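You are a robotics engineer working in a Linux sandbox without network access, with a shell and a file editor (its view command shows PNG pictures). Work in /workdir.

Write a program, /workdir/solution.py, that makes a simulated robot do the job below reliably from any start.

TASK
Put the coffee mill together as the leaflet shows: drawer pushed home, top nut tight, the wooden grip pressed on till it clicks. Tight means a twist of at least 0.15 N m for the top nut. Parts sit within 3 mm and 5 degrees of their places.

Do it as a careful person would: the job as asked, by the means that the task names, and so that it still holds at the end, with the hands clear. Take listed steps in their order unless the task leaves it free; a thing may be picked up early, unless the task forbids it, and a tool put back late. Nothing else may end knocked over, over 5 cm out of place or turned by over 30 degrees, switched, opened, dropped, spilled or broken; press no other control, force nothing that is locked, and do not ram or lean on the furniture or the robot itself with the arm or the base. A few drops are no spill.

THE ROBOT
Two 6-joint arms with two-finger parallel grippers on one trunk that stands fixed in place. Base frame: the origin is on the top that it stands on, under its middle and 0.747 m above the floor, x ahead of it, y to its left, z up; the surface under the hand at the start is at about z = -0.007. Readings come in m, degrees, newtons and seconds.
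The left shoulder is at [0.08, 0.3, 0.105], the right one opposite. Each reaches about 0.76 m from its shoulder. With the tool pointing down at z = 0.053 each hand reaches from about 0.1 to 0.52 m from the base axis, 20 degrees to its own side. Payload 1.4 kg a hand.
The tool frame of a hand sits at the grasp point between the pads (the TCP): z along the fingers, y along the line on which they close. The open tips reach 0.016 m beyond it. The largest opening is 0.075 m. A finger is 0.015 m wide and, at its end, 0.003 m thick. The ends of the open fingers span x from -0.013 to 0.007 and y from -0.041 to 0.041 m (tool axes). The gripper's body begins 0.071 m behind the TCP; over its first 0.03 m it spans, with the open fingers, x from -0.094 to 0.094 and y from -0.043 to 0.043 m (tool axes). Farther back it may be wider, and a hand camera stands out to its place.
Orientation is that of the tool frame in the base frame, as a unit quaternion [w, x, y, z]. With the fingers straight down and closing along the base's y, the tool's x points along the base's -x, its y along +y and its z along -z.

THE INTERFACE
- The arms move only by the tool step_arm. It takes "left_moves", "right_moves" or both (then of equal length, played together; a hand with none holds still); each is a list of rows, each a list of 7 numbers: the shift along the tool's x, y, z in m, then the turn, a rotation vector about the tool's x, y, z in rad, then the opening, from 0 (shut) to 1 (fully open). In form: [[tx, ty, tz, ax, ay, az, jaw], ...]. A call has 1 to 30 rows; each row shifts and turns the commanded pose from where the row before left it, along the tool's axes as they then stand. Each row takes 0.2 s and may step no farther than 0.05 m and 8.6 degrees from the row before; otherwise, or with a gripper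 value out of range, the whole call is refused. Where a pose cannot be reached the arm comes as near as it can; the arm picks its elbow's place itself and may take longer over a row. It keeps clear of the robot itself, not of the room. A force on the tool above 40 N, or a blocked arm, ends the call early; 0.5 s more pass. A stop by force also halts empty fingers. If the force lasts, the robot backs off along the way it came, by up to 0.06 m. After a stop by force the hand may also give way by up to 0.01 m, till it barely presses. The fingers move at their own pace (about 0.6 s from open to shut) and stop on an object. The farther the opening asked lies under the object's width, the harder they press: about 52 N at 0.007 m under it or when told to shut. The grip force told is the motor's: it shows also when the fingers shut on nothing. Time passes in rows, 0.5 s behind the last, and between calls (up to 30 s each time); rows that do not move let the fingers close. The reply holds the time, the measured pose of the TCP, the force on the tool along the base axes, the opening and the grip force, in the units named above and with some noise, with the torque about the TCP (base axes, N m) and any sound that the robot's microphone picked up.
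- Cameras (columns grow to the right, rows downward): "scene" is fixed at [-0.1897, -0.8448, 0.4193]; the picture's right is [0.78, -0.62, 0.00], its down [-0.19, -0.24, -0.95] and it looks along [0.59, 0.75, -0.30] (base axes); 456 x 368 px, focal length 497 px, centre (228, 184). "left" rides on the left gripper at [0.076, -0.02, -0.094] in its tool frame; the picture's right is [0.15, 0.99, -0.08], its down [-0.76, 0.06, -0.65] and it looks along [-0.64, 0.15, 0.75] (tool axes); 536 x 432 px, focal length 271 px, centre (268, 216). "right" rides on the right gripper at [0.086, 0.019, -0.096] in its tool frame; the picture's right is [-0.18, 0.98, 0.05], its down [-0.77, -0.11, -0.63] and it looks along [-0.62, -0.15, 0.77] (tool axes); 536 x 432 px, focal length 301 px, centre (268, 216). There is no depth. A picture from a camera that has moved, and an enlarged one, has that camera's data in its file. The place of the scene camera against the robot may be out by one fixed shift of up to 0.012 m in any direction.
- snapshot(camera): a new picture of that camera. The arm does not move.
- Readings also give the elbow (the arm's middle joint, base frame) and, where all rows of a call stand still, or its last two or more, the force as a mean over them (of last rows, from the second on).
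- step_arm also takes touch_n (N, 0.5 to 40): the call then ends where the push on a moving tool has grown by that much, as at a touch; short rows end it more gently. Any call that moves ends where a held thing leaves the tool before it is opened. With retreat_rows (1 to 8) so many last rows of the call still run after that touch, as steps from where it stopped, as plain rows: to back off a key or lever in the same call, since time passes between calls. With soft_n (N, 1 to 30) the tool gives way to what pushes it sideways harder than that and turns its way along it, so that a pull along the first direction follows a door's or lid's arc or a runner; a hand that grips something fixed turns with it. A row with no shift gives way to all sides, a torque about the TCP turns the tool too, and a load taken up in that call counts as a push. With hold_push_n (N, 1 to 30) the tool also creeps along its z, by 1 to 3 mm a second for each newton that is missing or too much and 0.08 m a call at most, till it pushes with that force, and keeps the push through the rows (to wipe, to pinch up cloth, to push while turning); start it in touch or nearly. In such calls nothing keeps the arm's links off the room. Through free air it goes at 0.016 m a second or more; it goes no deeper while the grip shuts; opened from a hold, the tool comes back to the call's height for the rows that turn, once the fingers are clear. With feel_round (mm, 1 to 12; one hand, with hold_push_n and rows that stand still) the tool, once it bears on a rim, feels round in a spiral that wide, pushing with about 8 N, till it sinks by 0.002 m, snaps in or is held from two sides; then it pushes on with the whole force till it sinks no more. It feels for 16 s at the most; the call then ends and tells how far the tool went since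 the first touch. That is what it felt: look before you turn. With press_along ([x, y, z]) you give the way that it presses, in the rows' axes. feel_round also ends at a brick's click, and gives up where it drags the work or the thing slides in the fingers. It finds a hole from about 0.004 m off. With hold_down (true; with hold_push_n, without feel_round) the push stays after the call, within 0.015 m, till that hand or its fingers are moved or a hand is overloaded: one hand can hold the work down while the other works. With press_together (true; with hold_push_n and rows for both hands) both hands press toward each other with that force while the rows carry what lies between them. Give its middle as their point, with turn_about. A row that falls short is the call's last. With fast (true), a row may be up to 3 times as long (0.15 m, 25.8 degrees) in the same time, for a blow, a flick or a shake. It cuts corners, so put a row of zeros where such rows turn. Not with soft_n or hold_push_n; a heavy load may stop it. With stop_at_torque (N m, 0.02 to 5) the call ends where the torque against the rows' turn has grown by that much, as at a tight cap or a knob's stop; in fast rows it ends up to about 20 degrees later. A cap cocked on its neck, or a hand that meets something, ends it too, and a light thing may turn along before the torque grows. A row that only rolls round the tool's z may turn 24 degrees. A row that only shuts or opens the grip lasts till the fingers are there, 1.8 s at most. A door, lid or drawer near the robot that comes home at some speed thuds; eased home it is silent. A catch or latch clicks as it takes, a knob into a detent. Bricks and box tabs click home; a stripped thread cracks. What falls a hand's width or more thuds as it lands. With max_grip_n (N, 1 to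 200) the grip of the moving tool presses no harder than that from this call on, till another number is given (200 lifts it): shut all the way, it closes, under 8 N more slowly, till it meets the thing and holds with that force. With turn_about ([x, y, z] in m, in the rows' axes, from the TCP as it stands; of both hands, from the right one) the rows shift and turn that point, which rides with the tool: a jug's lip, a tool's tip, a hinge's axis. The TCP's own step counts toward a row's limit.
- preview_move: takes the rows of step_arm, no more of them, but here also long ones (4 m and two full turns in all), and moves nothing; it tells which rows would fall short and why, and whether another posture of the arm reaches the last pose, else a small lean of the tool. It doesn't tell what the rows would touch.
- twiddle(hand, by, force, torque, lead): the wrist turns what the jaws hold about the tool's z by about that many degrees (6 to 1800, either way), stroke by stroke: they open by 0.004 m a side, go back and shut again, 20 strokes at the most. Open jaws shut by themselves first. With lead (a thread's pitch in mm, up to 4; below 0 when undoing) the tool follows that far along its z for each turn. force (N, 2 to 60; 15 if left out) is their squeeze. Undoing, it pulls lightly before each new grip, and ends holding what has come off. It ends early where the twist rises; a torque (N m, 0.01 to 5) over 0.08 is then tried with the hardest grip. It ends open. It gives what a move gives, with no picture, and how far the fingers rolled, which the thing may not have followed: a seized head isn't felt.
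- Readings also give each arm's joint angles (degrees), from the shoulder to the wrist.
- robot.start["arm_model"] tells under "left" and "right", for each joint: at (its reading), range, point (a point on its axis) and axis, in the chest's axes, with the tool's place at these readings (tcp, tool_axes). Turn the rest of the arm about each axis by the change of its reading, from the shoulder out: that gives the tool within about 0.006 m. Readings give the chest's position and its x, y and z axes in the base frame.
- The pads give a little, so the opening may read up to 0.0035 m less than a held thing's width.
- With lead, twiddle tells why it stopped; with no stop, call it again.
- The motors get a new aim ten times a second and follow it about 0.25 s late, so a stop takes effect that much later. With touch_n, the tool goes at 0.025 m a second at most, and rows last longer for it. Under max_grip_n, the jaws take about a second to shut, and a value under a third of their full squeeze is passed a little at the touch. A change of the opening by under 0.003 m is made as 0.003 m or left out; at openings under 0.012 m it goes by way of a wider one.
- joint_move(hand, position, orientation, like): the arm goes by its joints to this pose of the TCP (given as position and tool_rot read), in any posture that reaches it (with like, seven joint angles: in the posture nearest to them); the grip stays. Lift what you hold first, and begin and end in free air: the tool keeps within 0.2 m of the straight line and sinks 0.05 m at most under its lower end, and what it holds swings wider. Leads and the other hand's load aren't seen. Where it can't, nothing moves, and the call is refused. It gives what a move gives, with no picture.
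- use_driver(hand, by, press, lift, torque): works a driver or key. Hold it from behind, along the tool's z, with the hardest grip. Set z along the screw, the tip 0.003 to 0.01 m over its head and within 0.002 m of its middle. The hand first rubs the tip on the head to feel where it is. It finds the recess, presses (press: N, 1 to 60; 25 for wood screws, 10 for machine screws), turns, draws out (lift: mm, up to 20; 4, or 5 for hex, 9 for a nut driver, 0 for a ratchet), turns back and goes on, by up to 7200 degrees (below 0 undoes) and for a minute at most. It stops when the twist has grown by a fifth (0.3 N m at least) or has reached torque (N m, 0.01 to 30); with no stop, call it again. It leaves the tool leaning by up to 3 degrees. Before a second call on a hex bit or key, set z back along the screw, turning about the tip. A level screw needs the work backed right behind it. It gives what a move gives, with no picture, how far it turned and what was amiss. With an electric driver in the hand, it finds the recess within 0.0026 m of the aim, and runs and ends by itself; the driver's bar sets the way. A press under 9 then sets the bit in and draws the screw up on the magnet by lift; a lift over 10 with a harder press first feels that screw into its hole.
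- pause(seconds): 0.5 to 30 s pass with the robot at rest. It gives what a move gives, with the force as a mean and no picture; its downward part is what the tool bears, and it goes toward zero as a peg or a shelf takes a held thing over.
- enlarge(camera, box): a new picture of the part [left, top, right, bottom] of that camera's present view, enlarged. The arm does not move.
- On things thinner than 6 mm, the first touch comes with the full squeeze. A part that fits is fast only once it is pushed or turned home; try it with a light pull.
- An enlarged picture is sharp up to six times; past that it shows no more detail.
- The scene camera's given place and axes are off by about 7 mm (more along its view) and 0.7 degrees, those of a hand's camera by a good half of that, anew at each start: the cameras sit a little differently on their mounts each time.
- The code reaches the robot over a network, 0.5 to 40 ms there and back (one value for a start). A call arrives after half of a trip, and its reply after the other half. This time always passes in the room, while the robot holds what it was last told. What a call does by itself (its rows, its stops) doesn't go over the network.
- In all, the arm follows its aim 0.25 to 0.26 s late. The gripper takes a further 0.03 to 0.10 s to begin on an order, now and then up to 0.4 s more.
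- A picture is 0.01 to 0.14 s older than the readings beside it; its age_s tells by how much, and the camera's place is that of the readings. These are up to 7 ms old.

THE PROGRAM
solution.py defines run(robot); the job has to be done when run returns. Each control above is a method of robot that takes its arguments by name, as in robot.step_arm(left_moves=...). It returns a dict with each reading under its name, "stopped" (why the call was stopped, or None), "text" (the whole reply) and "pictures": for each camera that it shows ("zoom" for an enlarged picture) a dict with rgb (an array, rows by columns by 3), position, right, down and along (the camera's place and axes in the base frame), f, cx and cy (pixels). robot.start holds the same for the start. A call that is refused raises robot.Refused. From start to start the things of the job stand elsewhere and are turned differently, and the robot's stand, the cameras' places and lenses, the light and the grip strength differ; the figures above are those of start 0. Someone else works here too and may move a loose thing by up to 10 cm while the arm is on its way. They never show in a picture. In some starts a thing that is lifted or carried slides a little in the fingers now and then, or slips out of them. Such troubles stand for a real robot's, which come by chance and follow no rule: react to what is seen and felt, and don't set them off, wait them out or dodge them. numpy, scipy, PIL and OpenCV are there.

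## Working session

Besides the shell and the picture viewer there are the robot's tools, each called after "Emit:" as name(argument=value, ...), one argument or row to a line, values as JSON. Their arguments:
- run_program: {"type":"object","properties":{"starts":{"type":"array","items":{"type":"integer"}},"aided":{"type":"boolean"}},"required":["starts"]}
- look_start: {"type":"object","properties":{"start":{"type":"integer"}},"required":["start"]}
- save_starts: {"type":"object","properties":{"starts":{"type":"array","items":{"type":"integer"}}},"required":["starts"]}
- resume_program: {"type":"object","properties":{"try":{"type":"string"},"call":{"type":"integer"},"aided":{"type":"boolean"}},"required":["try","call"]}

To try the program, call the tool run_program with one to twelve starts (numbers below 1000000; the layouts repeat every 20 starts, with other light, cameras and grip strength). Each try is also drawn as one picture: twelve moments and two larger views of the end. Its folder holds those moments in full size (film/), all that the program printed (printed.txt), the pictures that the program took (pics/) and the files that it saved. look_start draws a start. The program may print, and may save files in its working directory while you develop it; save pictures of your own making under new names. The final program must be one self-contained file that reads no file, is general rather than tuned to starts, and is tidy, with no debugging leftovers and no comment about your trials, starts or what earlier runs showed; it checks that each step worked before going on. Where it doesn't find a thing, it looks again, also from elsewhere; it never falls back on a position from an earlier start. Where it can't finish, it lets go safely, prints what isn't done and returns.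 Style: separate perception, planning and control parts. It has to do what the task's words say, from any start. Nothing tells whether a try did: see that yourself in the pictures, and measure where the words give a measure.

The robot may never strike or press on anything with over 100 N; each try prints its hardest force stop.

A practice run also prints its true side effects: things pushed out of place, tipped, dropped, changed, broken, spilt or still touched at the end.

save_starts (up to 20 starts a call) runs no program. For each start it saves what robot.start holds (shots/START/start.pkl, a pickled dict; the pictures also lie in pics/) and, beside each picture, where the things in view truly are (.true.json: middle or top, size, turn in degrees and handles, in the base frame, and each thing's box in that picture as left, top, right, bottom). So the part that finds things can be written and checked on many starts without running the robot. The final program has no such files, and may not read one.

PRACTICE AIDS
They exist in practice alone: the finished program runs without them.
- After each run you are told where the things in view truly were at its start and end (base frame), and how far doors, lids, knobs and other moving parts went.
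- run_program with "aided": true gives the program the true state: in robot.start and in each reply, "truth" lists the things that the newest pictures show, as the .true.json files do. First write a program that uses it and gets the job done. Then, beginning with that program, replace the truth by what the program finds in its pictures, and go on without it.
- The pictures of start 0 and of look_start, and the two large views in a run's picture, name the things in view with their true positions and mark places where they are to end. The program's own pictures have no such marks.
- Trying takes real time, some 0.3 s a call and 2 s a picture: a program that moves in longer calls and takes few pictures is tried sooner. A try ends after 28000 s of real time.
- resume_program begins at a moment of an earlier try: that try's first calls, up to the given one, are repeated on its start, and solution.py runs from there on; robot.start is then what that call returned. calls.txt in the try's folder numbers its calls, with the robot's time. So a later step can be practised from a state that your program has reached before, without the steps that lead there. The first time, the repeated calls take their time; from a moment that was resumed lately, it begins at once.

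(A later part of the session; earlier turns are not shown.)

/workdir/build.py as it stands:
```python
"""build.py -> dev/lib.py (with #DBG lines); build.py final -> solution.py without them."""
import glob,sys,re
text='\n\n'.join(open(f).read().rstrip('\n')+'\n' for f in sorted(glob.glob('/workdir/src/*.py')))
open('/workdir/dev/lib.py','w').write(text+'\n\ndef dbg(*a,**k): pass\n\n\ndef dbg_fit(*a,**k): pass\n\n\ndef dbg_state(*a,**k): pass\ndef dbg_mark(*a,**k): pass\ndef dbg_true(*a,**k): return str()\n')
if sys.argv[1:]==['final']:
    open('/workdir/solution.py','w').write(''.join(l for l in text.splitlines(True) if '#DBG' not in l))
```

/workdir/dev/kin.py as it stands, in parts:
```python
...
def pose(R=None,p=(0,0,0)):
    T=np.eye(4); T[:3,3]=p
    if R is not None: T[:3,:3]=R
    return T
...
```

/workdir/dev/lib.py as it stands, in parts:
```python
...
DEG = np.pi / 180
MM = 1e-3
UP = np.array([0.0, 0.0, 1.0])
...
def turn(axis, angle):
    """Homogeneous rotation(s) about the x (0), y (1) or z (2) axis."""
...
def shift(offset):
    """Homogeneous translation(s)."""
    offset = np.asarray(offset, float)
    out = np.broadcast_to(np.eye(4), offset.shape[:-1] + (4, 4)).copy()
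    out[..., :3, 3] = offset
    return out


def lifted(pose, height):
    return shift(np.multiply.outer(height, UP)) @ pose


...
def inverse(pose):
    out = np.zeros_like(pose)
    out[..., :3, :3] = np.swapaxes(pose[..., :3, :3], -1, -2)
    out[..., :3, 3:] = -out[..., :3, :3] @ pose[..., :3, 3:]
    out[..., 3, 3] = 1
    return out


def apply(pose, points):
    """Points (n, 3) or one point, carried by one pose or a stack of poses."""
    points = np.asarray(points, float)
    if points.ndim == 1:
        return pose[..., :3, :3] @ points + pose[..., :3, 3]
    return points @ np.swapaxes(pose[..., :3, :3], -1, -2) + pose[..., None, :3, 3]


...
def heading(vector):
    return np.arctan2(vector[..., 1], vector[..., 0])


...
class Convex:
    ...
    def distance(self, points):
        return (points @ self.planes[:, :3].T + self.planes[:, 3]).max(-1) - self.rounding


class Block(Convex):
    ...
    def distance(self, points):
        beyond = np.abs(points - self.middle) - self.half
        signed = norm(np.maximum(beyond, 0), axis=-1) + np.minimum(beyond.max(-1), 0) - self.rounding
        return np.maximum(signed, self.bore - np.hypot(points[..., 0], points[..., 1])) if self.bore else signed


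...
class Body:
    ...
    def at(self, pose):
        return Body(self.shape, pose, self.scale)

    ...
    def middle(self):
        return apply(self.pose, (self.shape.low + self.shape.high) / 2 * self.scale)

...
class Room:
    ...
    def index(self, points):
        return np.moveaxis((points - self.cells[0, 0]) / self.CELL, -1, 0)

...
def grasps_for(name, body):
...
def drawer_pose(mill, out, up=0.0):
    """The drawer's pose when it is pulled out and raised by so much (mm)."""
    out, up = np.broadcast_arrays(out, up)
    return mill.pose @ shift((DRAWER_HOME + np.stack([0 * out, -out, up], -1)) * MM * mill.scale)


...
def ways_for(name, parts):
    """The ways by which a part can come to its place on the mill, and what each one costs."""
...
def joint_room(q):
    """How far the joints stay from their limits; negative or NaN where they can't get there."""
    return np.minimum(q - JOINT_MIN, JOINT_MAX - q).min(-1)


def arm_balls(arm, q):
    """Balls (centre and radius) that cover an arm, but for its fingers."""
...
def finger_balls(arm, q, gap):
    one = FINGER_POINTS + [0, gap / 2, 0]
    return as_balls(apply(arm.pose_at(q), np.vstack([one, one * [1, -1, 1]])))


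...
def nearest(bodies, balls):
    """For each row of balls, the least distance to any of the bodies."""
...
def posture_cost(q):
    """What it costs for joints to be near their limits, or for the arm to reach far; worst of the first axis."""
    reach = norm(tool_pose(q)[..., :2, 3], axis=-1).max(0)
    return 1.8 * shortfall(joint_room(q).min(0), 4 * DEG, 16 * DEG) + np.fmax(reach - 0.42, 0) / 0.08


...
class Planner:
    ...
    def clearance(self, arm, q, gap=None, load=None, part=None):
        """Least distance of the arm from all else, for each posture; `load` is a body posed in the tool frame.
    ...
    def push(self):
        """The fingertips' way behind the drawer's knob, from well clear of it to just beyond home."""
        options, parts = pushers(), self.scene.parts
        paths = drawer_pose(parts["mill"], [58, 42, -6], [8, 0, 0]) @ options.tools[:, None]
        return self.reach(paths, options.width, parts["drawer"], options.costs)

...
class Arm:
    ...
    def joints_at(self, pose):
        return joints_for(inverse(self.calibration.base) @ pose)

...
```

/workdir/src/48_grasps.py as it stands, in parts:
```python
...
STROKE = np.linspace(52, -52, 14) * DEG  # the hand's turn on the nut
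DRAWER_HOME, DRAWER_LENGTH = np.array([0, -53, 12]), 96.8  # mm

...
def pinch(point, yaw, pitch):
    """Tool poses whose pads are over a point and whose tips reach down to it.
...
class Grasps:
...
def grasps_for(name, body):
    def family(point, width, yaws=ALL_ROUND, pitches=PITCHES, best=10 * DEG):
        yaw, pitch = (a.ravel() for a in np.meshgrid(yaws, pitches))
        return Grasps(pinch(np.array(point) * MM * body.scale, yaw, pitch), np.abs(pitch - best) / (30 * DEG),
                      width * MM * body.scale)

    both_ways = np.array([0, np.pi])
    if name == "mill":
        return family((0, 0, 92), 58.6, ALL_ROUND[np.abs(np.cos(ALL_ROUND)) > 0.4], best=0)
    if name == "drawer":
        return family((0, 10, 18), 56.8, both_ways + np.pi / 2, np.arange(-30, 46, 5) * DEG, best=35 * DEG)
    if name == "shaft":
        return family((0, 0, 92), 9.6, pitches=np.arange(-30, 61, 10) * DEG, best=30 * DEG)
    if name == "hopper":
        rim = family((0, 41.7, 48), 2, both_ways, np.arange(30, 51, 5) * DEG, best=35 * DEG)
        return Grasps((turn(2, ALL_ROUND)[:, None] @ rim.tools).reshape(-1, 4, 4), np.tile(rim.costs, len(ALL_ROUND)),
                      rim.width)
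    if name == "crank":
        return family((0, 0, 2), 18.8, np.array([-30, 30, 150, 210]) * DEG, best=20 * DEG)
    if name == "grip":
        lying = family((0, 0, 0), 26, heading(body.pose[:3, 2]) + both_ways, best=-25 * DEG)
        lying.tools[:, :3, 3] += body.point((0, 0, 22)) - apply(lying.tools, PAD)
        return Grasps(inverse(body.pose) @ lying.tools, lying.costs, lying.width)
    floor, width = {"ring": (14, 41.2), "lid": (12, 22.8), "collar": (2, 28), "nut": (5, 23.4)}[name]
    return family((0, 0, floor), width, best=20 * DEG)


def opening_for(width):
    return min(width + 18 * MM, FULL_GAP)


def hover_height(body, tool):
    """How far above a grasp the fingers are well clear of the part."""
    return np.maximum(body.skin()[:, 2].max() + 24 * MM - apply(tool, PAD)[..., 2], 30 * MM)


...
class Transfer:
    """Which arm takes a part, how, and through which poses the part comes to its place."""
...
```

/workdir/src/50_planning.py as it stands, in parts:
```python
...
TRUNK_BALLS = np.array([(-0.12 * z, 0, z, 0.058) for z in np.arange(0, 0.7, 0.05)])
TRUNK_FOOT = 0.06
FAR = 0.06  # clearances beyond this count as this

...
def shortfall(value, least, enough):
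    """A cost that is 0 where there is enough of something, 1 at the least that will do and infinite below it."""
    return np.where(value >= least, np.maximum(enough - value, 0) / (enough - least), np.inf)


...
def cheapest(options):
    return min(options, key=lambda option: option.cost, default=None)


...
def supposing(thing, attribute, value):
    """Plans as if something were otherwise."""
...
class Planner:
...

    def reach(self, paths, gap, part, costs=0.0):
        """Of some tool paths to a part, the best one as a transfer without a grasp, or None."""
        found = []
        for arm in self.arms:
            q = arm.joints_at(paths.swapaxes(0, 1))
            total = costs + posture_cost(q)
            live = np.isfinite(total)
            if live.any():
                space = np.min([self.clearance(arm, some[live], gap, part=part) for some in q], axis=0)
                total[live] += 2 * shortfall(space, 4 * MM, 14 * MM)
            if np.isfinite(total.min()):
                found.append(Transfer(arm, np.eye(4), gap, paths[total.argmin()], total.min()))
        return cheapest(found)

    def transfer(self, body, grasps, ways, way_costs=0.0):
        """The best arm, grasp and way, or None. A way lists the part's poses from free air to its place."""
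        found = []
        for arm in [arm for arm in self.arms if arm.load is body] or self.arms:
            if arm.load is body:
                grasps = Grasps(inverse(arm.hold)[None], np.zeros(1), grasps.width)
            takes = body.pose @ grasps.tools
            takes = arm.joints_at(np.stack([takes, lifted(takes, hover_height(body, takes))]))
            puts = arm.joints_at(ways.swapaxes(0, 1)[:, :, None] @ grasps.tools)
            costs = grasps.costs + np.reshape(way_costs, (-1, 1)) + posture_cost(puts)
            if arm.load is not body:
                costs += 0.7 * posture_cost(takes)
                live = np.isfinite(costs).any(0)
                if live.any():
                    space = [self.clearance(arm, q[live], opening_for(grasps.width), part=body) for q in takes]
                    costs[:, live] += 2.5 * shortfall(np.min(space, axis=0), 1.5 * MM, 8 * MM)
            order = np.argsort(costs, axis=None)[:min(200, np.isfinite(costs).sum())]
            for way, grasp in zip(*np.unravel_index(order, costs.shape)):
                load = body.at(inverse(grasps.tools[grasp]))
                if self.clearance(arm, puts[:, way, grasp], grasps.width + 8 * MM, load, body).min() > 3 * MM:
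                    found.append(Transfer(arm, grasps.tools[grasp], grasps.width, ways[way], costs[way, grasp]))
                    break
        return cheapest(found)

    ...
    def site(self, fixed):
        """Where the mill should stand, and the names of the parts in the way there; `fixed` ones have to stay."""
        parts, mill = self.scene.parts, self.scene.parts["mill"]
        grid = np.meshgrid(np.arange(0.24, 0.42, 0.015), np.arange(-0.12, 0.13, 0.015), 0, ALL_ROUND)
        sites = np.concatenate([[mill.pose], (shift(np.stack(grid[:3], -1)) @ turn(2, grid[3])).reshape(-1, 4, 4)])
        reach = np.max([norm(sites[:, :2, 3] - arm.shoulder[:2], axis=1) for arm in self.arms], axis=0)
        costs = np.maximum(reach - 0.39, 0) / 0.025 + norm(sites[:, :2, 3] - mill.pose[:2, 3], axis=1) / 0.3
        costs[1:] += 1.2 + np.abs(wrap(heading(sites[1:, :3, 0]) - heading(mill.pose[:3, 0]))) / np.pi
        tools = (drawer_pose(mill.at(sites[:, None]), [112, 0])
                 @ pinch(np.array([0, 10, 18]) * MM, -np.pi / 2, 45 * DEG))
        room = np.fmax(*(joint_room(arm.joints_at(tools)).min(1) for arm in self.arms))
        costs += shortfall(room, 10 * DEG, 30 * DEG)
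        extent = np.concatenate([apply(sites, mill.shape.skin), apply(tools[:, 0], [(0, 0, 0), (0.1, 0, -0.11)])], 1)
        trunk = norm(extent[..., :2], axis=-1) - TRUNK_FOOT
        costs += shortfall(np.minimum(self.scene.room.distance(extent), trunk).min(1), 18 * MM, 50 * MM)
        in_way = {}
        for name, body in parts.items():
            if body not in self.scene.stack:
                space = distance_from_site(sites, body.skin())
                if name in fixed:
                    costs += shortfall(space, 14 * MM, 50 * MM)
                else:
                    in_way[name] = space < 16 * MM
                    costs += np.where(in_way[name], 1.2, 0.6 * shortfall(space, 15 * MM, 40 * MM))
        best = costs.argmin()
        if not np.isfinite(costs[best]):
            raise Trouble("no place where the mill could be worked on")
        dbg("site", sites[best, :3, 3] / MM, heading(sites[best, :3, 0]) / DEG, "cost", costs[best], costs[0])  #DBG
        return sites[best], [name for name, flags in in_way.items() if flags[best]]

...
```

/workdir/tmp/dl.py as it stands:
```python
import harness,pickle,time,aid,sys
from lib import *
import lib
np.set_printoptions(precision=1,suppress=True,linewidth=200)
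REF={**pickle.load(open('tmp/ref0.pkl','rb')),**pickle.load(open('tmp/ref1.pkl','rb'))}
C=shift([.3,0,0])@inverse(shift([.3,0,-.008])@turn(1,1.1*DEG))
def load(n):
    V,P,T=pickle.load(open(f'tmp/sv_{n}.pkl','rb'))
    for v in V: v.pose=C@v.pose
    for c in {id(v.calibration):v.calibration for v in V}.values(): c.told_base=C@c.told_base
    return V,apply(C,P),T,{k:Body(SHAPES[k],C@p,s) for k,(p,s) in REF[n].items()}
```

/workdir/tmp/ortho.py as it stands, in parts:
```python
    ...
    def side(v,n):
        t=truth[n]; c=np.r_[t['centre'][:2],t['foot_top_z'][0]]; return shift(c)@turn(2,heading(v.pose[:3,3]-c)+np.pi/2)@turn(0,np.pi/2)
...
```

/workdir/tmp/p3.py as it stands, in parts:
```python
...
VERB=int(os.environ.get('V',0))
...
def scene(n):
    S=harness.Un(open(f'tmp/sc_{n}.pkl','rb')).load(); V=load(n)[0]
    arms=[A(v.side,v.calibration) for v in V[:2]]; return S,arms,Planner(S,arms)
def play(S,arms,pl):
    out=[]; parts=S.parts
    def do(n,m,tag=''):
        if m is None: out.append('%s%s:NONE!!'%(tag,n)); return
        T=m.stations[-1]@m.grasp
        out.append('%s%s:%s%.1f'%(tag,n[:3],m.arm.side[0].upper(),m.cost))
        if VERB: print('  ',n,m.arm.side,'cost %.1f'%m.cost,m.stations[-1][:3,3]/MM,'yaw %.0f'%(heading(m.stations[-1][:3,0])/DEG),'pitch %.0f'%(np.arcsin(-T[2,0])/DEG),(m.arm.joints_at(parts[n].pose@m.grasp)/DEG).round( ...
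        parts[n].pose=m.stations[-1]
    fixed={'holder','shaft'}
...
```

View /workdir/tmp/m.png

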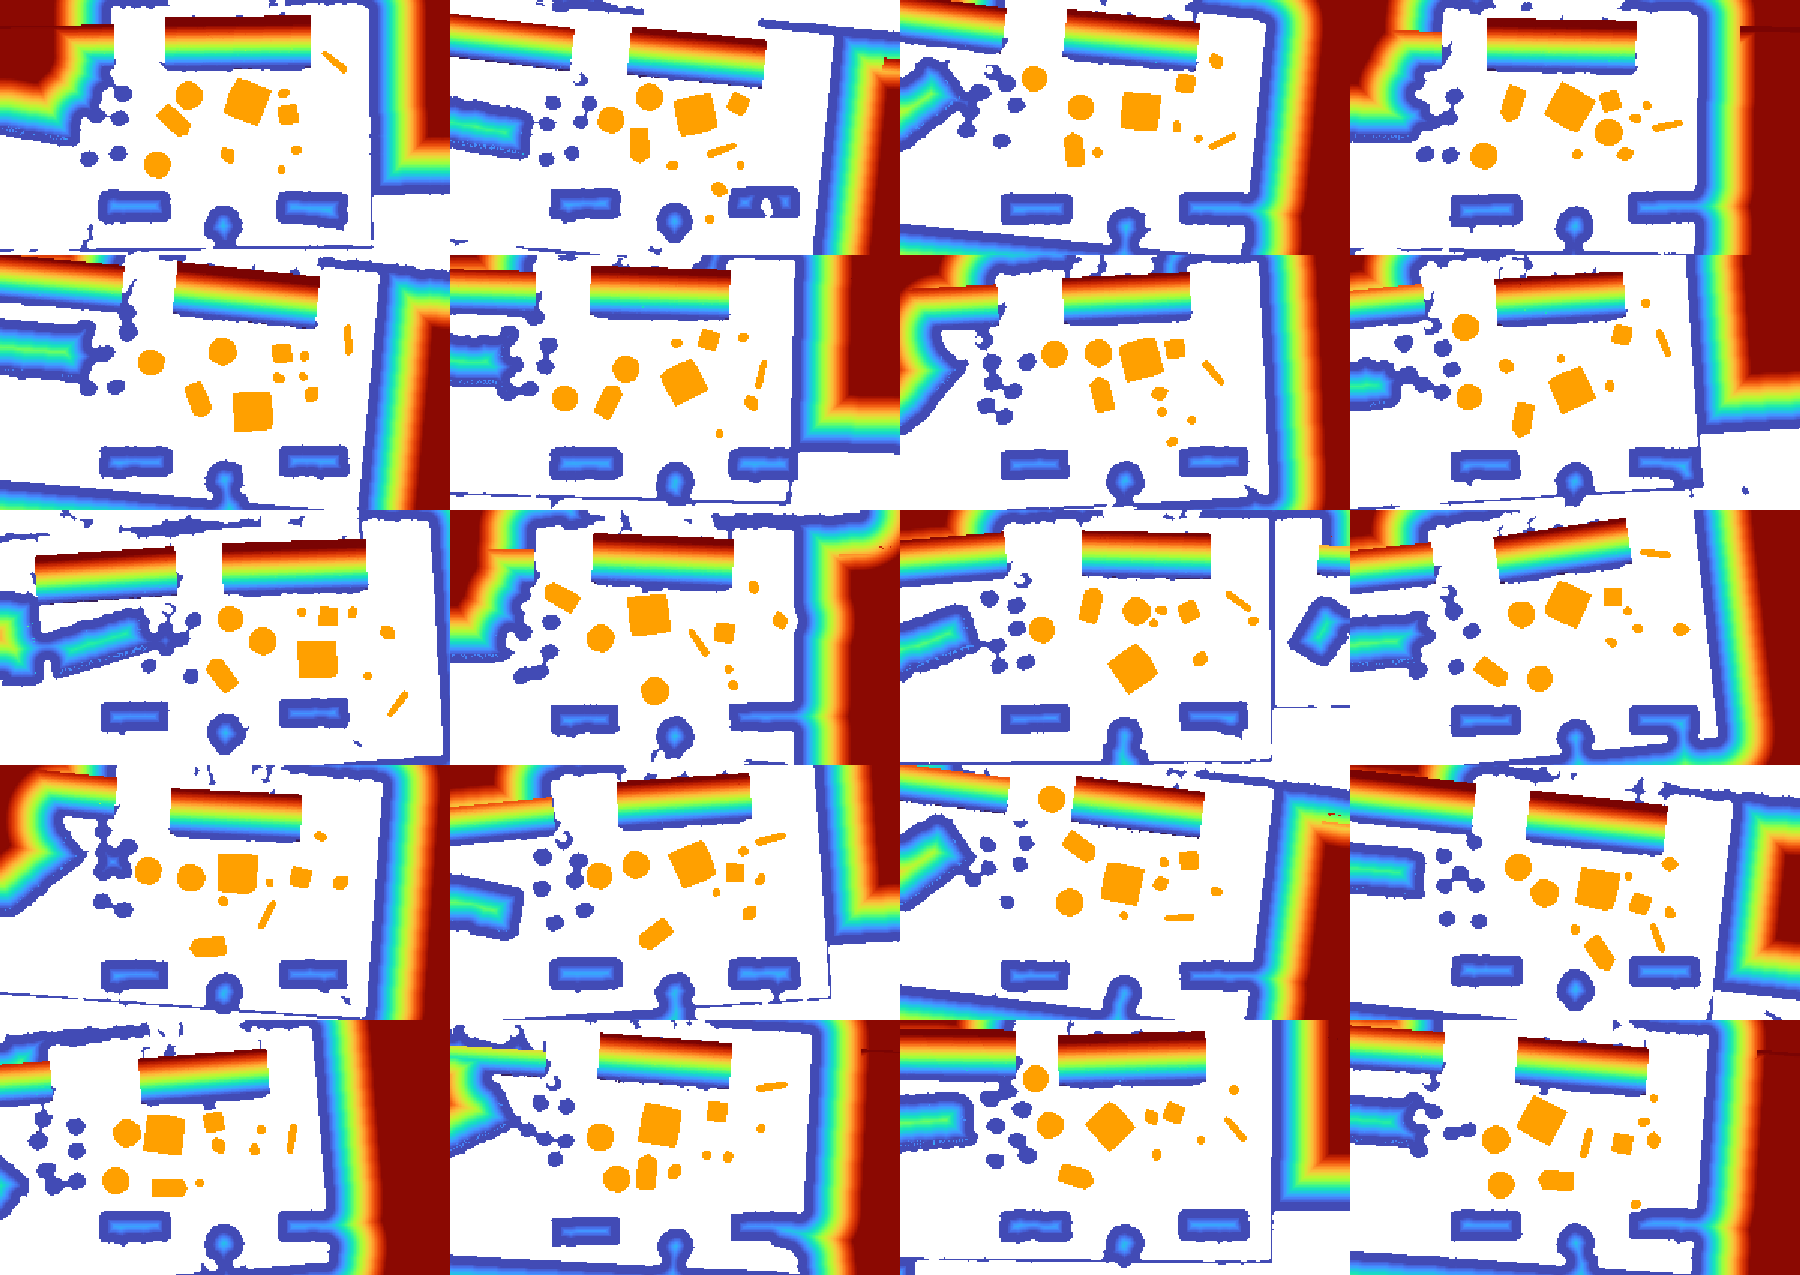

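```bash
cd /workdir && cat > tmp/p4.py <<'EOF'
from p3 import *
S,arms,pl=scene(10)
for k in list(S.parts):
    if k not in('mill','drawer'): del S.parts[k]
mill,dr=S.parts['mill'],S.parts['drawer']
for x,y in [(.25,0),(.28,0),(.31,0),(.28,.04),(.28,-.04)]:
  print(x,y)
  for yaw in range(-90,-271,-15):
    mill.pose=shift([x,y,0])@turn(2,yaw*DEG); ways,wc=ways_for('drawer',S.parts); g=grasps_for('drawer',dr); out=[]
    for arm in arms:
        puts=arm.joints_at(ways.swapaxes(0,1)[:,:,None]@g.tools); c=g.costs+wc[:,None]+posture_cost(puts)
        for w,k in zip(*np.unravel_index(np.argsort(c,axis=None)[:np.isfinite(c).sum()],c.shape)):
            cl=pl.clearance(arm,puts[:,w,k],g.width+.008,dr.at(inverse(g.tools[k])),dr)
            if cl.min()>.003: out.append('%s c%.1f pitch %.0f yaw %.0f cl %s'%(arm.side[0],c[w,k],np.arcsin(-g.tools[k][2,0])/DEG,heading(g.tools[k][:3,0])/DEG,(cl/MM).round())); break
    dr.pose=drawer_pose(mill,24); p=pl.push()
    print('  ',yaw,out,p and (p.arm.side[0],round(float(p.cost),1),(pl.clearance(p.arm,p.arm.joints_at(p.stations),.006,part=dr)/MM).round()))
EOF
./py tmp/p4.py
```

```text
0.25 0
   -90 [] None
   -105 [] None
   -120 ['r c1.5 pitch 5 yaw 90 cl [11.  8.  6.]'] ('l', 3.2, array([12., 11.,  5.]))
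   -135 ['l c0.0 pitch 35 yaw -90 cl [28. 22.  4.]'] ('l', 3.2, array([16., 16.,  5.]))
   -150 [] None
   -165 [] ('l', 1.3, array([ 9., 16.,  7.]))
   -180 ['l c0.0 pitch 35 yaw -90 cl [60. 22.  4.]'] ('l', 1.3, array([13., 16.,  7.]))
   -195 ['l c0.0 pitch 35 yaw -90 cl [60. 22.  4.]'] ('l', 1.3, array([24., 16.,  7.]))
   -210 ['l c0.3 pitch 35 yaw -90 cl [60. 22.  4.]'] ('l', 1.9, array([24., 16.,  7.]))
   -225 ['l c1.4 pitch -5 yaw 90 cl [60. 22.  6.]'] ('l', 3.2, array([24., 16.,  5.]))
   -240 ['l c1.6 pitch 5 yaw 90 cl [60. 22.  6.]'] ('l', 4.8, array([24., 16.,  5.]))
   -255 ['l c2.4 pitch 5 yaw 90 cl [60. 22.  6.]'] None
   -270 [] None
0.28 0
   -90 [] None
   -105 [] ('l', 3.2, array([ 4., 16.,  5.]))
   -120 ['l c0.0 pitch 35 yaw -90 cl [36. 22.  4.]', 'r c1.6 pitch 5 yaw 90 cl [29. 20.  6.]'] ('l', 1.3, array([23., 16.,  7.]))
   -135 ['l c0.0 pitch 35 yaw -90 cl [21. 22.  4.]', 'r c2.5 pitch 5 yaw 90 cl [15.  4.  6.]'] ('l', 3.2, array([24., 16.,  5.]))
   -150 [] ('l', 3.2, array([23., 16.,  5.]))
   -165 ['l c0.0 pitch 35 yaw -90 cl [30. 22.  4.]'] ('l', 1.3, array([24., 16.,  7.]))
   -180 ['l c0.0 pitch 35 yaw -90 cl [60. 22.  4.]'] ('l', 1.3, array([12., 16.,  7.]))
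   -195 ['l c0.0 pitch 35 yaw -90 cl [60. 22.  4.]'] ('l', 1.3, array([24., 16.,  7.]))
   -210 ['l c0.7 pitch 35 yaw -90 cl [60. 22.  4.]'] ('l', 2.2, array([24., 16.,  7.]))
   -225 ['l c1.5 pitch 5 yaw 90 cl [60. 22.  6.]'] ('l', 3.2, array([24., 16.,  5.]))
   -240 ['l c2.2 pitch 5 yaw 90 cl [60. 22.  6.]'] None
   -255 [] None
   -270 [] None
0.31 0
   -90 ['l c3.4 pitch -0 yaw 90 cl [12.  7. 10.]'] ('l', 4.5, array([11., 16.,  5.]))
   -105 ['r c0.3 pitch 35 yaw -90 cl [22. 17.  4.]'] ('r', 1.3, array([ 9., 20.,  7.]))
   -120 ['l c0.0 pitch 35 yaw -90 cl [58. 22.  4.]', 'r c1.8 pitch 5 yaw 90 cl [40. 22.  6.]'] ('l', 1.3, array([24., 16.,  7.]))
   -135 ['l c0.0 pitch 35 yaw -90 cl [23. 22.  4.]', 'r c2.9 pitch 5 yaw 90 cl [35. 22.  6.]'] ('l', 1.6, array([7., 6., 7.]))
   -150 ['l c0.0 pitch 35 yaw -90 cl [ 8. 12.  4.]'] ('l', 1.3, array([21., 16.,  7.]))
   -165 ['l c0.0 pitch 35 yaw -90 cl [60. 22.  4.]'] ('l', 1.3, array([24., 16.,  7.]))
   -180 ['l c0.0 pitch 35 yaw -90 cl [60. 22.  4.]'] ('l', 1.3, array([22., 16.,  7.]))
   -195 ['l c0.0 pitch 35 yaw -90 cl [60. 22.  4.]'] ('l', 1.3, array([24., 16.,  7.]))
   -210 ['l c1.2 pitch 35 yaw -90 cl [60. 22.  4.]'] ('l', 2.5, array([24., 16.,  7.]))
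   -225 ['l c1.9 pitch 5 yaw 90 cl [60. 22.  6.]'] ('l', 3.2, array([24., 16.,  5.]))
   -240 ['l c3.2 pitch 5 yaw 90 cl [52. 22.  6.]'] None
   -255 [] None
   -270 [] None
0.28 0.04
   -90 [] None
   -105 ['r c1.7 pitch 5 yaw 90 cl [7. 4. 6.]'] ('l', 3.2, array([24., 16.,  5.]))
   -120 ['l c0.0 pitch 35 yaw -90 cl [56. 22.  4.]'] ('l', 1.3, array([16., 16.,  7.]))
   -135 [] ('l', 3.2, array([9., 9., 5.]))
   -150 [] ('l', 3.2, array([15., 16.,  5.]))
   -165 ['l c0.0 pitch 35 yaw -90 cl [30. 22.  4.]'] ('l', 1.3, array([24., 16.,  7.]))
   -180 ['l c0.0 pitch 35 yaw -90 cl [60. 22.  4.]'] ('l', 3.2, array([14., 14.,  5.]))
   -195 ['l c0.0 pitch 35 yaw -90 cl [60. 22.  4.]'] ('l', 1.3, array([12., 16.,  7.]))
   -210 ['l c1.3 pitch -5 yaw 90 cl [60. 22.  6.]'] ('l', 3.2, array([14., 16.,  5.]))
   -225 ['l c1.4 pitch -0 yaw 90 cl [60. 22.  6.]'] ('l', 4.0, array([24., 16.,  5.]))
   -240 ['l c1.7 pitch 5 yaw 90 cl [60. 22.  6.]'] None
   -255 ['l c2.5 pitch 5 yaw 90 cl [60. 22.  6.]'] None
   -270 [] None
0.28 -0.04
   -90 [] None
   -105 [] None
   -120 ['l c0.0 pitch 35 yaw -90 cl [11. 11.  4.]'] ('l', 3.2, array([24., 16.,  5.]))
   -135 ['l c0.0 pitch 35 yaw -90 cl [60. 22.  4.]', 'r c1.5 pitch 5 yaw 90 cl [46. 22.  6.]'] ('l', 1.3, array([24., 16.,  7.]))
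   -150 ['l c0.0 pitch 35 yaw -90 cl [19. 22.  4.]', 'r c2.2 pitch 5 yaw 90 cl [50. 22.  6.]'] ('l', 1.3, array([11., 12.,  7.]))
   -165 ['l c0.0 pitch 35 yaw -90 cl [43. 22.  4.]'] ('l', 1.3, array([24., 16.,  7.]))
   -180 ['l c0.0 pitch 35 yaw -90 cl [60. 22.  4.]'] ('l', 1.3, array([24., 16.,  7.]))
   -195 ['l c0.0 pitch 35 yaw -90 cl [60. 22.  4.]'] ('l', 1.3, array([24., 16.,  7.]))
   -210 ['l c0.2 pitch 35 yaw -90 cl [60. 22.  4.]'] ('l', 1.3, array([24., 16.,  7.]))
   -225 ['l c1.9 pitch 5 yaw 90 cl [60. 22.  6.]'] ('l', 3.2, array([24., 16.,  5.]))
   -240 ['l c3.0 pitch 5 yaw 90 cl [60. 22.  6.]'] ('l', 4.6, array([24., 16.,  5.]))
   -255 [] None
   -270 [] None
```

```bash
cd /workdir && python3 - <<'EOF'
import re
p='src/50_planning.py'; s=open(p).read()
old=s[s.index("    def reach(self, paths"):s.index("    def transfer(self")]
new='''    def effort(self, arm, paths, gap, part, least=4 * MM):
        """What each of some tool paths to a part costs an arm."""
        q = arm.joints_at(paths.swapaxes(0, 1))
        costs = posture_cost(q)
        live = np.isfinite(costs)
        if live.any():
            space = np.min([self.clearance(arm, some[live], gap, part=part) for some in q], axis=0)
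            costs[live] += 2.2 * shortfall(space, least, 3 * least + 3 * MM)
        return costs

    def reach(self, paths, gap, part, costs=0.0):
        """Of some tool paths to a part, the best one as a transfer without a grasp, or None."""
        totals = {arm: costs + self.effort(arm, paths, gap, part) for arm in self.arms}
        return cheapest(Transfer(arm, np.eye(4), gap, paths[total.argmin()], total.min())
                        for arm, total in totals.items() if np.isfinite(total.min()))

'''
s=s.replace(old,new)
old=s[s.index("            takes = body.pose @ grasps.tools\n"):s.index("            order = np.argsort(costs, axis=None)")]
new='''            puts = arm.joints_at(ways.swapaxes(0, 1)[:, :, None] @ grasps.tools)
            costs = grasps.costs + np.reshape(way_costs, (-1, 1)) + posture_cost(puts)
            if arm.load is not body:
                live = np.isfinite(costs).any(0)
                takes = body.pose @ grasps.tools[live]
                takes = np.stack([takes, lifted(takes, hover_height(body, takes))], 1)
                costs[:, live] += self.effort(arm, takes, opening_for(grasps.width), body, 1.5 * MM)
'''
s=s.replace(old,new)
old=s[s.index("        tools = (drawer_pose(mill.at(sites[:, None]), [112, 0])"):s.index("        in_way = {}")]
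new='''        extent = apply(sites, mill.shape.skin)
        costs += shortfall(self.scene.room.distance(extent).min(1), 18 * MM, 50 * MM)
        live = np.isfinite(costs)
        tools = drawer_pose(mill.at(sites[live, None]), [112, 0], 45) @ pinch(DRAWER_GRASP * MM, -np.pi / 2, 35 * DEG)
        with supposing(self.scene, "parts", {}):
            costs[live] += np.min([self.effort(arm, tools, 0, mill.at(shift(-UP)), 10 * MM) for arm in self.arms], axis=0)
'''
s=s.replace(old,new).replace("TRUNK_FOOT = 0.06\n","")
open(p,'w').write(s)
p='src/48_grasps.py'; s=open(p).read()
s=s.replace("DRAWER_HOME, DRAWER_LENGTH = np.array([0, -53, 12]), 96.8  # mm","DRAWER_HOME, DRAWER_GRASP, DRAWER_LENGTH = np.array([0, -53, 12]), np.array([0, 10, 18]), 96.8  # mm").replace("family((0, 10, 18), 56.8","family(DRAWER_GRASP, 56.8")
open(p,'w').write(s)
EOF
python3 build.py && time ./par tmp/p3.py
```

```text
0 >rin:R1.2 >mil:R0.5 @27,-2,-135 >dra:L2.4 dra:L0.2 (l1.4) sha:R0.0 rin:R2.3 hop:L0.0 lid:L0.3 col:R0.3 cra:R0.8 nut:R0.3 (l0.9)-91 gri:R0.0 (r0.7) 5s
1 >gri:L2.4 >mil:R0.5 @30,-3,-120 dra:L0.0 (l1.6) sha:R0.0 rin:R1.7 hop:L0.0 lid:L0.4 col:R1.9 cra:R0.5 nut:R0.3 (r0.7)91 gri:R0.4 (r0.0) 4s
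2 >mil:R0.5 @27,-3,-60 >dra:L3.1 dra:R1.9 (r1.7) sha:R0.0 rin:R2.6 hop:L0.0 lid:L0.3 col:L0.3 cra:R0.3 nut:R0.2 (r0.7)88 gri:R2.1 (r0.9) 5s
3 >col:L1.4 >mil:L0.8 @24,3,-45 >dra:L2.6 dra:L1.3 (r1.4) sha:R0.0 rin:R1.7 hop:L0.0 lid:R0.3 col:L0.3 cra:R0.3 nut:R0.3 (l1.0)-84 gri:R0.4 (r0.6) 5s
4 >mil:R0.4 @26,-4,-60 >drawer:NONE!! drawer:NONE!! (r1.4) sha:R0.0 rin:R2.3 hop:L0.1 lid:L0.9 col:R0.3 cra:R0.3 nut:R0.3 (r0.9)95 gri:R1.3 (r0.8) 14s
5 >mil:R0.5 @29,-2,-135 >dra:L3.5 dra:L1.1 (l1.6) sha:R0.3 rin:R2.1 hop:L0.0 lid:L0.3 col:R0.3 cra:R0.3 nut:R0.3 (r0.8)91 gri:L2.6 (r0.2) 4s
6 >dra:R4.5 >mil:R0.9 @29,2,180 dra:L0.0 (l1.5) sha:R0.0 rin:R2.6 hop:L0.0 lid:L0.3 col:R0.3 cra:R0.3 nut:R0.3 (l1.1)-81 gri:R1.5 (r0.0) 5s
7 >mil:L2.7 @27,2,-45 >dra:L3.3 dra:R1.2 (r1.6) sha:R0.4 rin:L3.1 hop:L0.0 lid:L0.6 col:R1.8 cra:R0.5 nut:L0.4 (r0.8)101 >gri:R1.0 gri:R0.1 (l2.7) 5s
8 >dra:R11.6 >mil:R1.7 @24,0,180 >dra:R10.0 drawer:NONE!! (l3.3) sha:R0.0 rin:R1.9 hop:L0.0 lid:R0.3 col:R0.2 cra:R0.3 nut:R0.3 (r0.6)96 gri:R1.0 (l1.8) 9s
9 >cra:R2.4 >mil:L0.5 @30,0,-60 dra:L2.7 (r1.6) sha:R0.0 rin:R2.6 hop:L0.2 lid:L0.3 col:R0.3 cra:R0.3 nut:R0.3 (l1.4)-94 gri:R1.6 (r0.1) 4s
10 >mil:L0.5 @24,2,-45 >dra:L3.0 dra:R1.2 (r1.5) sha:R0.0 rin:R1.5 hop:L0.0 lid:R0.5 col:R0.3 cra:R0.3 nut:R0.3 (r0.9)107 >gri:R1.3 gri:R0.0 (NONE!!) 5s
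11 >mil:R2.8 @29,0,-60 dra:L3.0 (r1.6) sha:R0.2 rin:R2.0 hop:L0.0 lid:L0.3 col:R0.3 cra:R1.8 nut:R0.3 (r1.0)92 gri:R3.6 (r0.3) 3s
12 >col:R2.3 >mil:R0.7 @29,-2,-165 >dra:L3.3 dra:L0.2 (l1.5) sha:R0.0 rin:R2.2 hop:L0.1 lid:L0.3 col:L0.3 cra:R0.3 nut:R0.3 (r1.0)101 gri:R2.1 (r0.3) 5s
13 >mil:R0.8 @35,0,-45 >dra:L1.2 dra:R0.3 (r1.5) sha:R0.0 rin:R2.3 hop:L0.1 lid:L0.3 col:R0.3 cra:R0.4 nut:R0.3 (r1.6)99 gri:R1.6 (l0.0) 7s
14 >nut:L1.5 >mil:L0.5 @27,-2,-135 dra:L0.2 (l1.6) sha:R0.0 rin:R4.1 hop:L1.5 lid:L0.3 col:R0.3 cra:R0.3 nut:L0.3 (l0.9)-92 gri:R0.2 (r0.8) 4s
15 >lid:L2.2 >mil:R0.5 @32,0,-165 >dra:R4.5 dra:L0.7 (l1.4) sha:R0.0 rin:R1.8 hop:L0.1 lid:L0.3 col:L0.3 >crank:NONE!! crank:NONE!! nut:R0.3 (r1.2)95 gri:R4.4 (l0.1) 8s
16 >rin:R2.2 >mil:L0.7 @24,-3,150 dra:L2.0 (l1.4) sha:L0.2 >rin:L3.4 rin:L1.7 hop:L0.0 lid:L0.3 col:R0.3 cra:R0.3 nut:L0.3 (r0.9)94 >grip:NONE!! grip:NONE!! (l1.2) 24s
17 >dra:R10.9 >rin:L1.9 >mil:L0.5 @26,2,-45 >dra:R2.5 dra:R0.4 (r1.4) sha:R0.0 >rin:L3.1 rin:L2.0 hop:L0.0 lid:L0.3 col:R0.3 cra:R0.9 nut:R0.3 (l0.9)-88 gri:R0.5 (r0.2) 25s
18 >mil:L0.7 @29,2,-60 >dra:L2.4 dra:R0.7 (r1.6) sha:R0.0 rin:R3.3 hop:L0.4 lid:L0.3 col:R0.8 cra:R0.3 nut:R0.3 (l0.9)-81 >grip:NONE!! grip:NONE!! (r0.0) 7s
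19 >cra:L1.8 >mil:L0.5 @35,0,165 >dra:R0.9 dra:L0.2 (l1.4) sha:R0.0 rin:R2.3 hop:L0.2 lid:L0.3 >col:R1.8 col:L0.3 cra:L0.3 nut:R0.4 (l1.6)-89 gri:R0.3 (r0.0) 5s
real	1m33.010s
user	2m27.877s
sys	0m1.470s
```

```bash
cd /workdir && cat >> tmp/p3.py <<'EOF'
EOF
python3 - <<'EOF'
p='/workdir/tmp/p3.py'; s=open(p).read()
s=s.replace("        if m is None: out.append('%s%s:NONE!!'%(tag,n)); return\n","        if m is None: out.append('%s%s:NONE!!'%(tag,n)); VERB and why(S,arms,pl,n); return\n")
s=s.replace("def play(",'''def why(S,arms,pl,n):
    b=S.parts[n]; g=grasps_for(n,b); T=b.pose@g.tools; T=np.stack([T,lifted(T,hover_height(b,T))]); gap=opening_for(g.width)
    print('WHY',n,b.middle()/MM,'yaw',heading(b.pose[:3,0])/DEG)
    for arm in arms:
        q=arm.joints_at(T); c=posture_cost(q); ks=np.flatnonzero(np.isfinite(c)); print(' ',arm.side,len(ks),'reachable; best room',np.nanmax(joint_room(q).min(0))/DEG)
        if len(ks):
            cl=np.array([pl.clearance(arm,x[ks],gap,part=b) for x in q])
            for k in ks[np.argsort(-cl.min(0))[:4]]:
                d={m:min(nearest([o],arm_balls(arm,q[:,k])).min(),nearest([o],finger_balls(arm,q[:,k],gap)).min() if o is not b else 1) for m,o in S.parts.items()}
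                B=arm_balls(arm,q[:,k]); d['room']=(S.room.distance(B[...,:3])-B[...,3]).min(); F=finger_balls(arm,q[:,k],gap); d['roomF']=S.room.distance(F[...,:3]).min()
                print('    pitch %.0f'%(np.arcsin(-T[0,k][2,0])/DEG),'c %.1f'%c[k],cl[:,list(ks).index(k)]/MM,{m:round(v/MM) for m,v in d.items() if v<.008},(q[0,k]/DEG).round())
def play(''')
open(p,'w').write(s)
EOF
V=1 ./py tmp/p3.py 4 8 15 16 18 2>&1 | grep -A11 WHY | grep -v "cost" | cut -c1-170 | awk '!s[$0]++'
```

```text
WHY drawer [263.2  86.   17.5] yaw -67.58350094235615
  left 27 reachable; best room 31.572946620209223
    pitch -30 c 0.4 [-1.7  4.3] {'mill': -2, 'drawer': 3} [-31.  29. 103.  68.  24. -49.]
    pitch 15 c 0.0 [-4.8  7.6] {'mill': -5} [-52.   6. 119.  51. -14. -74.]
    pitch 10 c 0.0 [-4.8  7.2] {'mill': -5} [-49.   7. 118.  52.  -9. -71.]
    pitch 20 c 0.0 [-5.2  7.9] {'mill': -5} [-55.   5. 120.  51. -19. -76.]
  right 11 reachable; best room 57.51713646406416
    pitch 15 c 0.0 [-4.8  7.6] {'mill': -5} [65. 30. 87. 52.  9. 42.]
    pitch 10 c 0.0 [-4.8  7.2] {'mill': -5} [63. 34. 82. 57.  5. 41.]
    pitch 20 c 0.0 [-5.2  7.9] {'mill': -5} [66. 27. 93. 46. 13. 42.]
    pitch 5 c 0.0 [-5.3  5.7] {'mill': -5} [62. 38. 76. 63.  2. 40.]
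--
WHY drawer [ 260.  -280.    17.3] yaw 29.999999999999996
  left 1 reachable; best room 35.604358873133215
    pitch 45 c 2.7 [20.4 26. ] {} [-72.  60.  46.  31.  -8. -10.]
  right 23 reachable; best room 34.92346495295247
    pitch -5 c 0.7 [26.9 60. ] {} [  13.  -12.  139.   52.    5. -107.]
    pitch -0 c 1.3 [26.9 60. ] {} [   9.  -10.  137.   54.   -0. -111.]
    pitch -10 c 0.1 [26.9 58.9] {} [  17.  -12.  141.   50.   10. -103.]
    pitch 20 c 0.0 [26.5 33.8] {} [  3. -11. 137.  46.  18.  61.]
WHY crank [ 172.9 -276.4   13.9] yaw 20.842328445152198
  left 0 reachable; best room -9.281006555024746
  right 34 reachable; best room 18.510800827109048
    pitch -25 c 0.3 [-15.5 -16. ] {'grip': -2} [ -3.   3. 141.  63.  -3.   6.]
    pitch -30 c 0.5 [-11.6 -16.2] {'crank': 6, 'holder': 5, 'grip': -12} [ -3.   9. 138.  64.  -3.   5.]
    pitch -20 c 0.2 [-24.  -15.1] {'grip': 8} [ -2.  -3. 143.  61.  -2.   6.]
    pitch -25 c 0.3 [-30.5 -29.2] {'holder': 1, 'roomF': 1} [ 32.  -1. 144.  62.   7. -17.]
15 >lid:L2.2 >mil:R0.5 @32,0,-165 >dra:R4.5 dra:L0.7 (l1.4) sha:R0.0 rin:R1.8 hop:L0.1 lid:L0.3 col:L0.3 >crank:NONE!! crank:NONE!! nut:R0.3 (r1.2)95 gri:R4.4 (l0.1) 7s
WHY grip [ 315.5 -101.3   12.3] yaw 169.66731315878332
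  left 6 reachable; best room 44.87312153401965
    pitch 10 c 1.3 [-8.7  0.8] {'mill': -9, 'hopper': 3, 'lid': 1} [-56.  51.  55.  67.  -7. -46.]
    pitch 15 c 0.7 [-15.2  -2.9] {'mill': -15, 'hopper': -1, 'lid': -3} [-58.  47.  63.  60. -10. -47.]
    pitch 20 c 0.7 [-21.7  -3.2] {'mill': -22, 'hopper': -3, 'lid': -3} [-59.  43.  71.  54. -14. -47.]
    pitch 35 c 0.7 [-23.8 -16. ] {'mill': -24, 'hopper': -16, 'lid': -15, 'crank': -7, 'collar': -4, 'nut': -13, 'ring': -2, 'shaft': -3} [-64.  34.  88.  36. -27. -48.]
  right 14 reachable; best room 47.3108725903955
    pitch -20 c 1.2 [-15.4   5.8] {'hopper': -15, 'lid': -14} [ 27.  38.  87.  73. -13.  36.]
    pitch 15 c 0.0 [-17.7 -18.6] {'mill': -18, 'hopper': -19, 'lid': -8, 'ring': 2} [ 39.  13. 115.  43.  10.  48.]
    pitch -5 c 0.0 [-19.  -11.2] {'mill': 4, 'hopper': -19, 'lid': -11, 'crank': 4, 'collar': -2, 'ring': 0, 'shaft': 7} [32. 26. 99. 59. -4. 42.]
    pitch -10 c 0.0 [-20.2  -4.9] {'hopper': -20, 'lid': -13, 'crank': 5, 'collar': 0, 'ring': 6} [30. 30. 95. 64. -7. 40.]
16 >rin:R2.2 >mil:L0.7 @24,-3,150 dra:L2.0 (l1.4) sha:L0.2 >rin:L3.4 rin:L1.7 hop:L0.0 lid:L0.3 col:R0.3 cra:R0.3 nut:L0.3 (r0.9)94 >grip:NONE!! grip:NONE!! (l1.2) 24s
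WHY grip [ 298.  -106.8   11.9] yaw 9.538951038297554
  left 15 reachable; best room 24.947420999637703
    pitch 5 c 2.3 [-9.2  3. ] {'mill': -9, 'crank': -2} [-56.  53.  51.  74.  -4. -65.]
    pitch -30 c 0.7 [-10.1   5.9] {'mill': -10, 'drawer': 2, 'crank': 6} [-74.  44.  79.  54. -29.  97.]
    pitch 10 c 1.7 [-11.5   0. ] {'mill': -12, 'crank': -4} [-58.  51.  56.  70.  -8. -67.]
    pitch 15 c 1.1 [-14.1  -0.3] {'mill': -14, 'crank': 0} [-59.  48.  60.  67. -13. -68.]
  right 12 reachable; best room 47.277797776571866
    pitch -20 c 1.8 [ 1.2 19.2] {'mill': 1} [31. 41. 82. 77. -8. 21.]
    pitch -15 c 1.0 [-1.  18.5] {'mill': -1} [32. 37. 87. 71. -6. 22.]
    pitch -10 c 0.2 [-3.  16.5] {'mill': -3} [33. 32. 93. 66. -4. 23.]
    pitch -5 c 0.0 [-5.  14.8] {'mill': -5} [34. 27. 98. 60. -3. 24.]
18 >mil:L0.7 @29,2,-60 >dra:L2.4 dra:R0.7 (r1.6) sha:R0.0 rin:R3.3 hop:L0.4 lid:L0.3 col:R0.8 cra:R0.3 nut:R0.3 (l0.9)-81 >grip:NONE!! grip:NONE!! (r0.0) 7s
```

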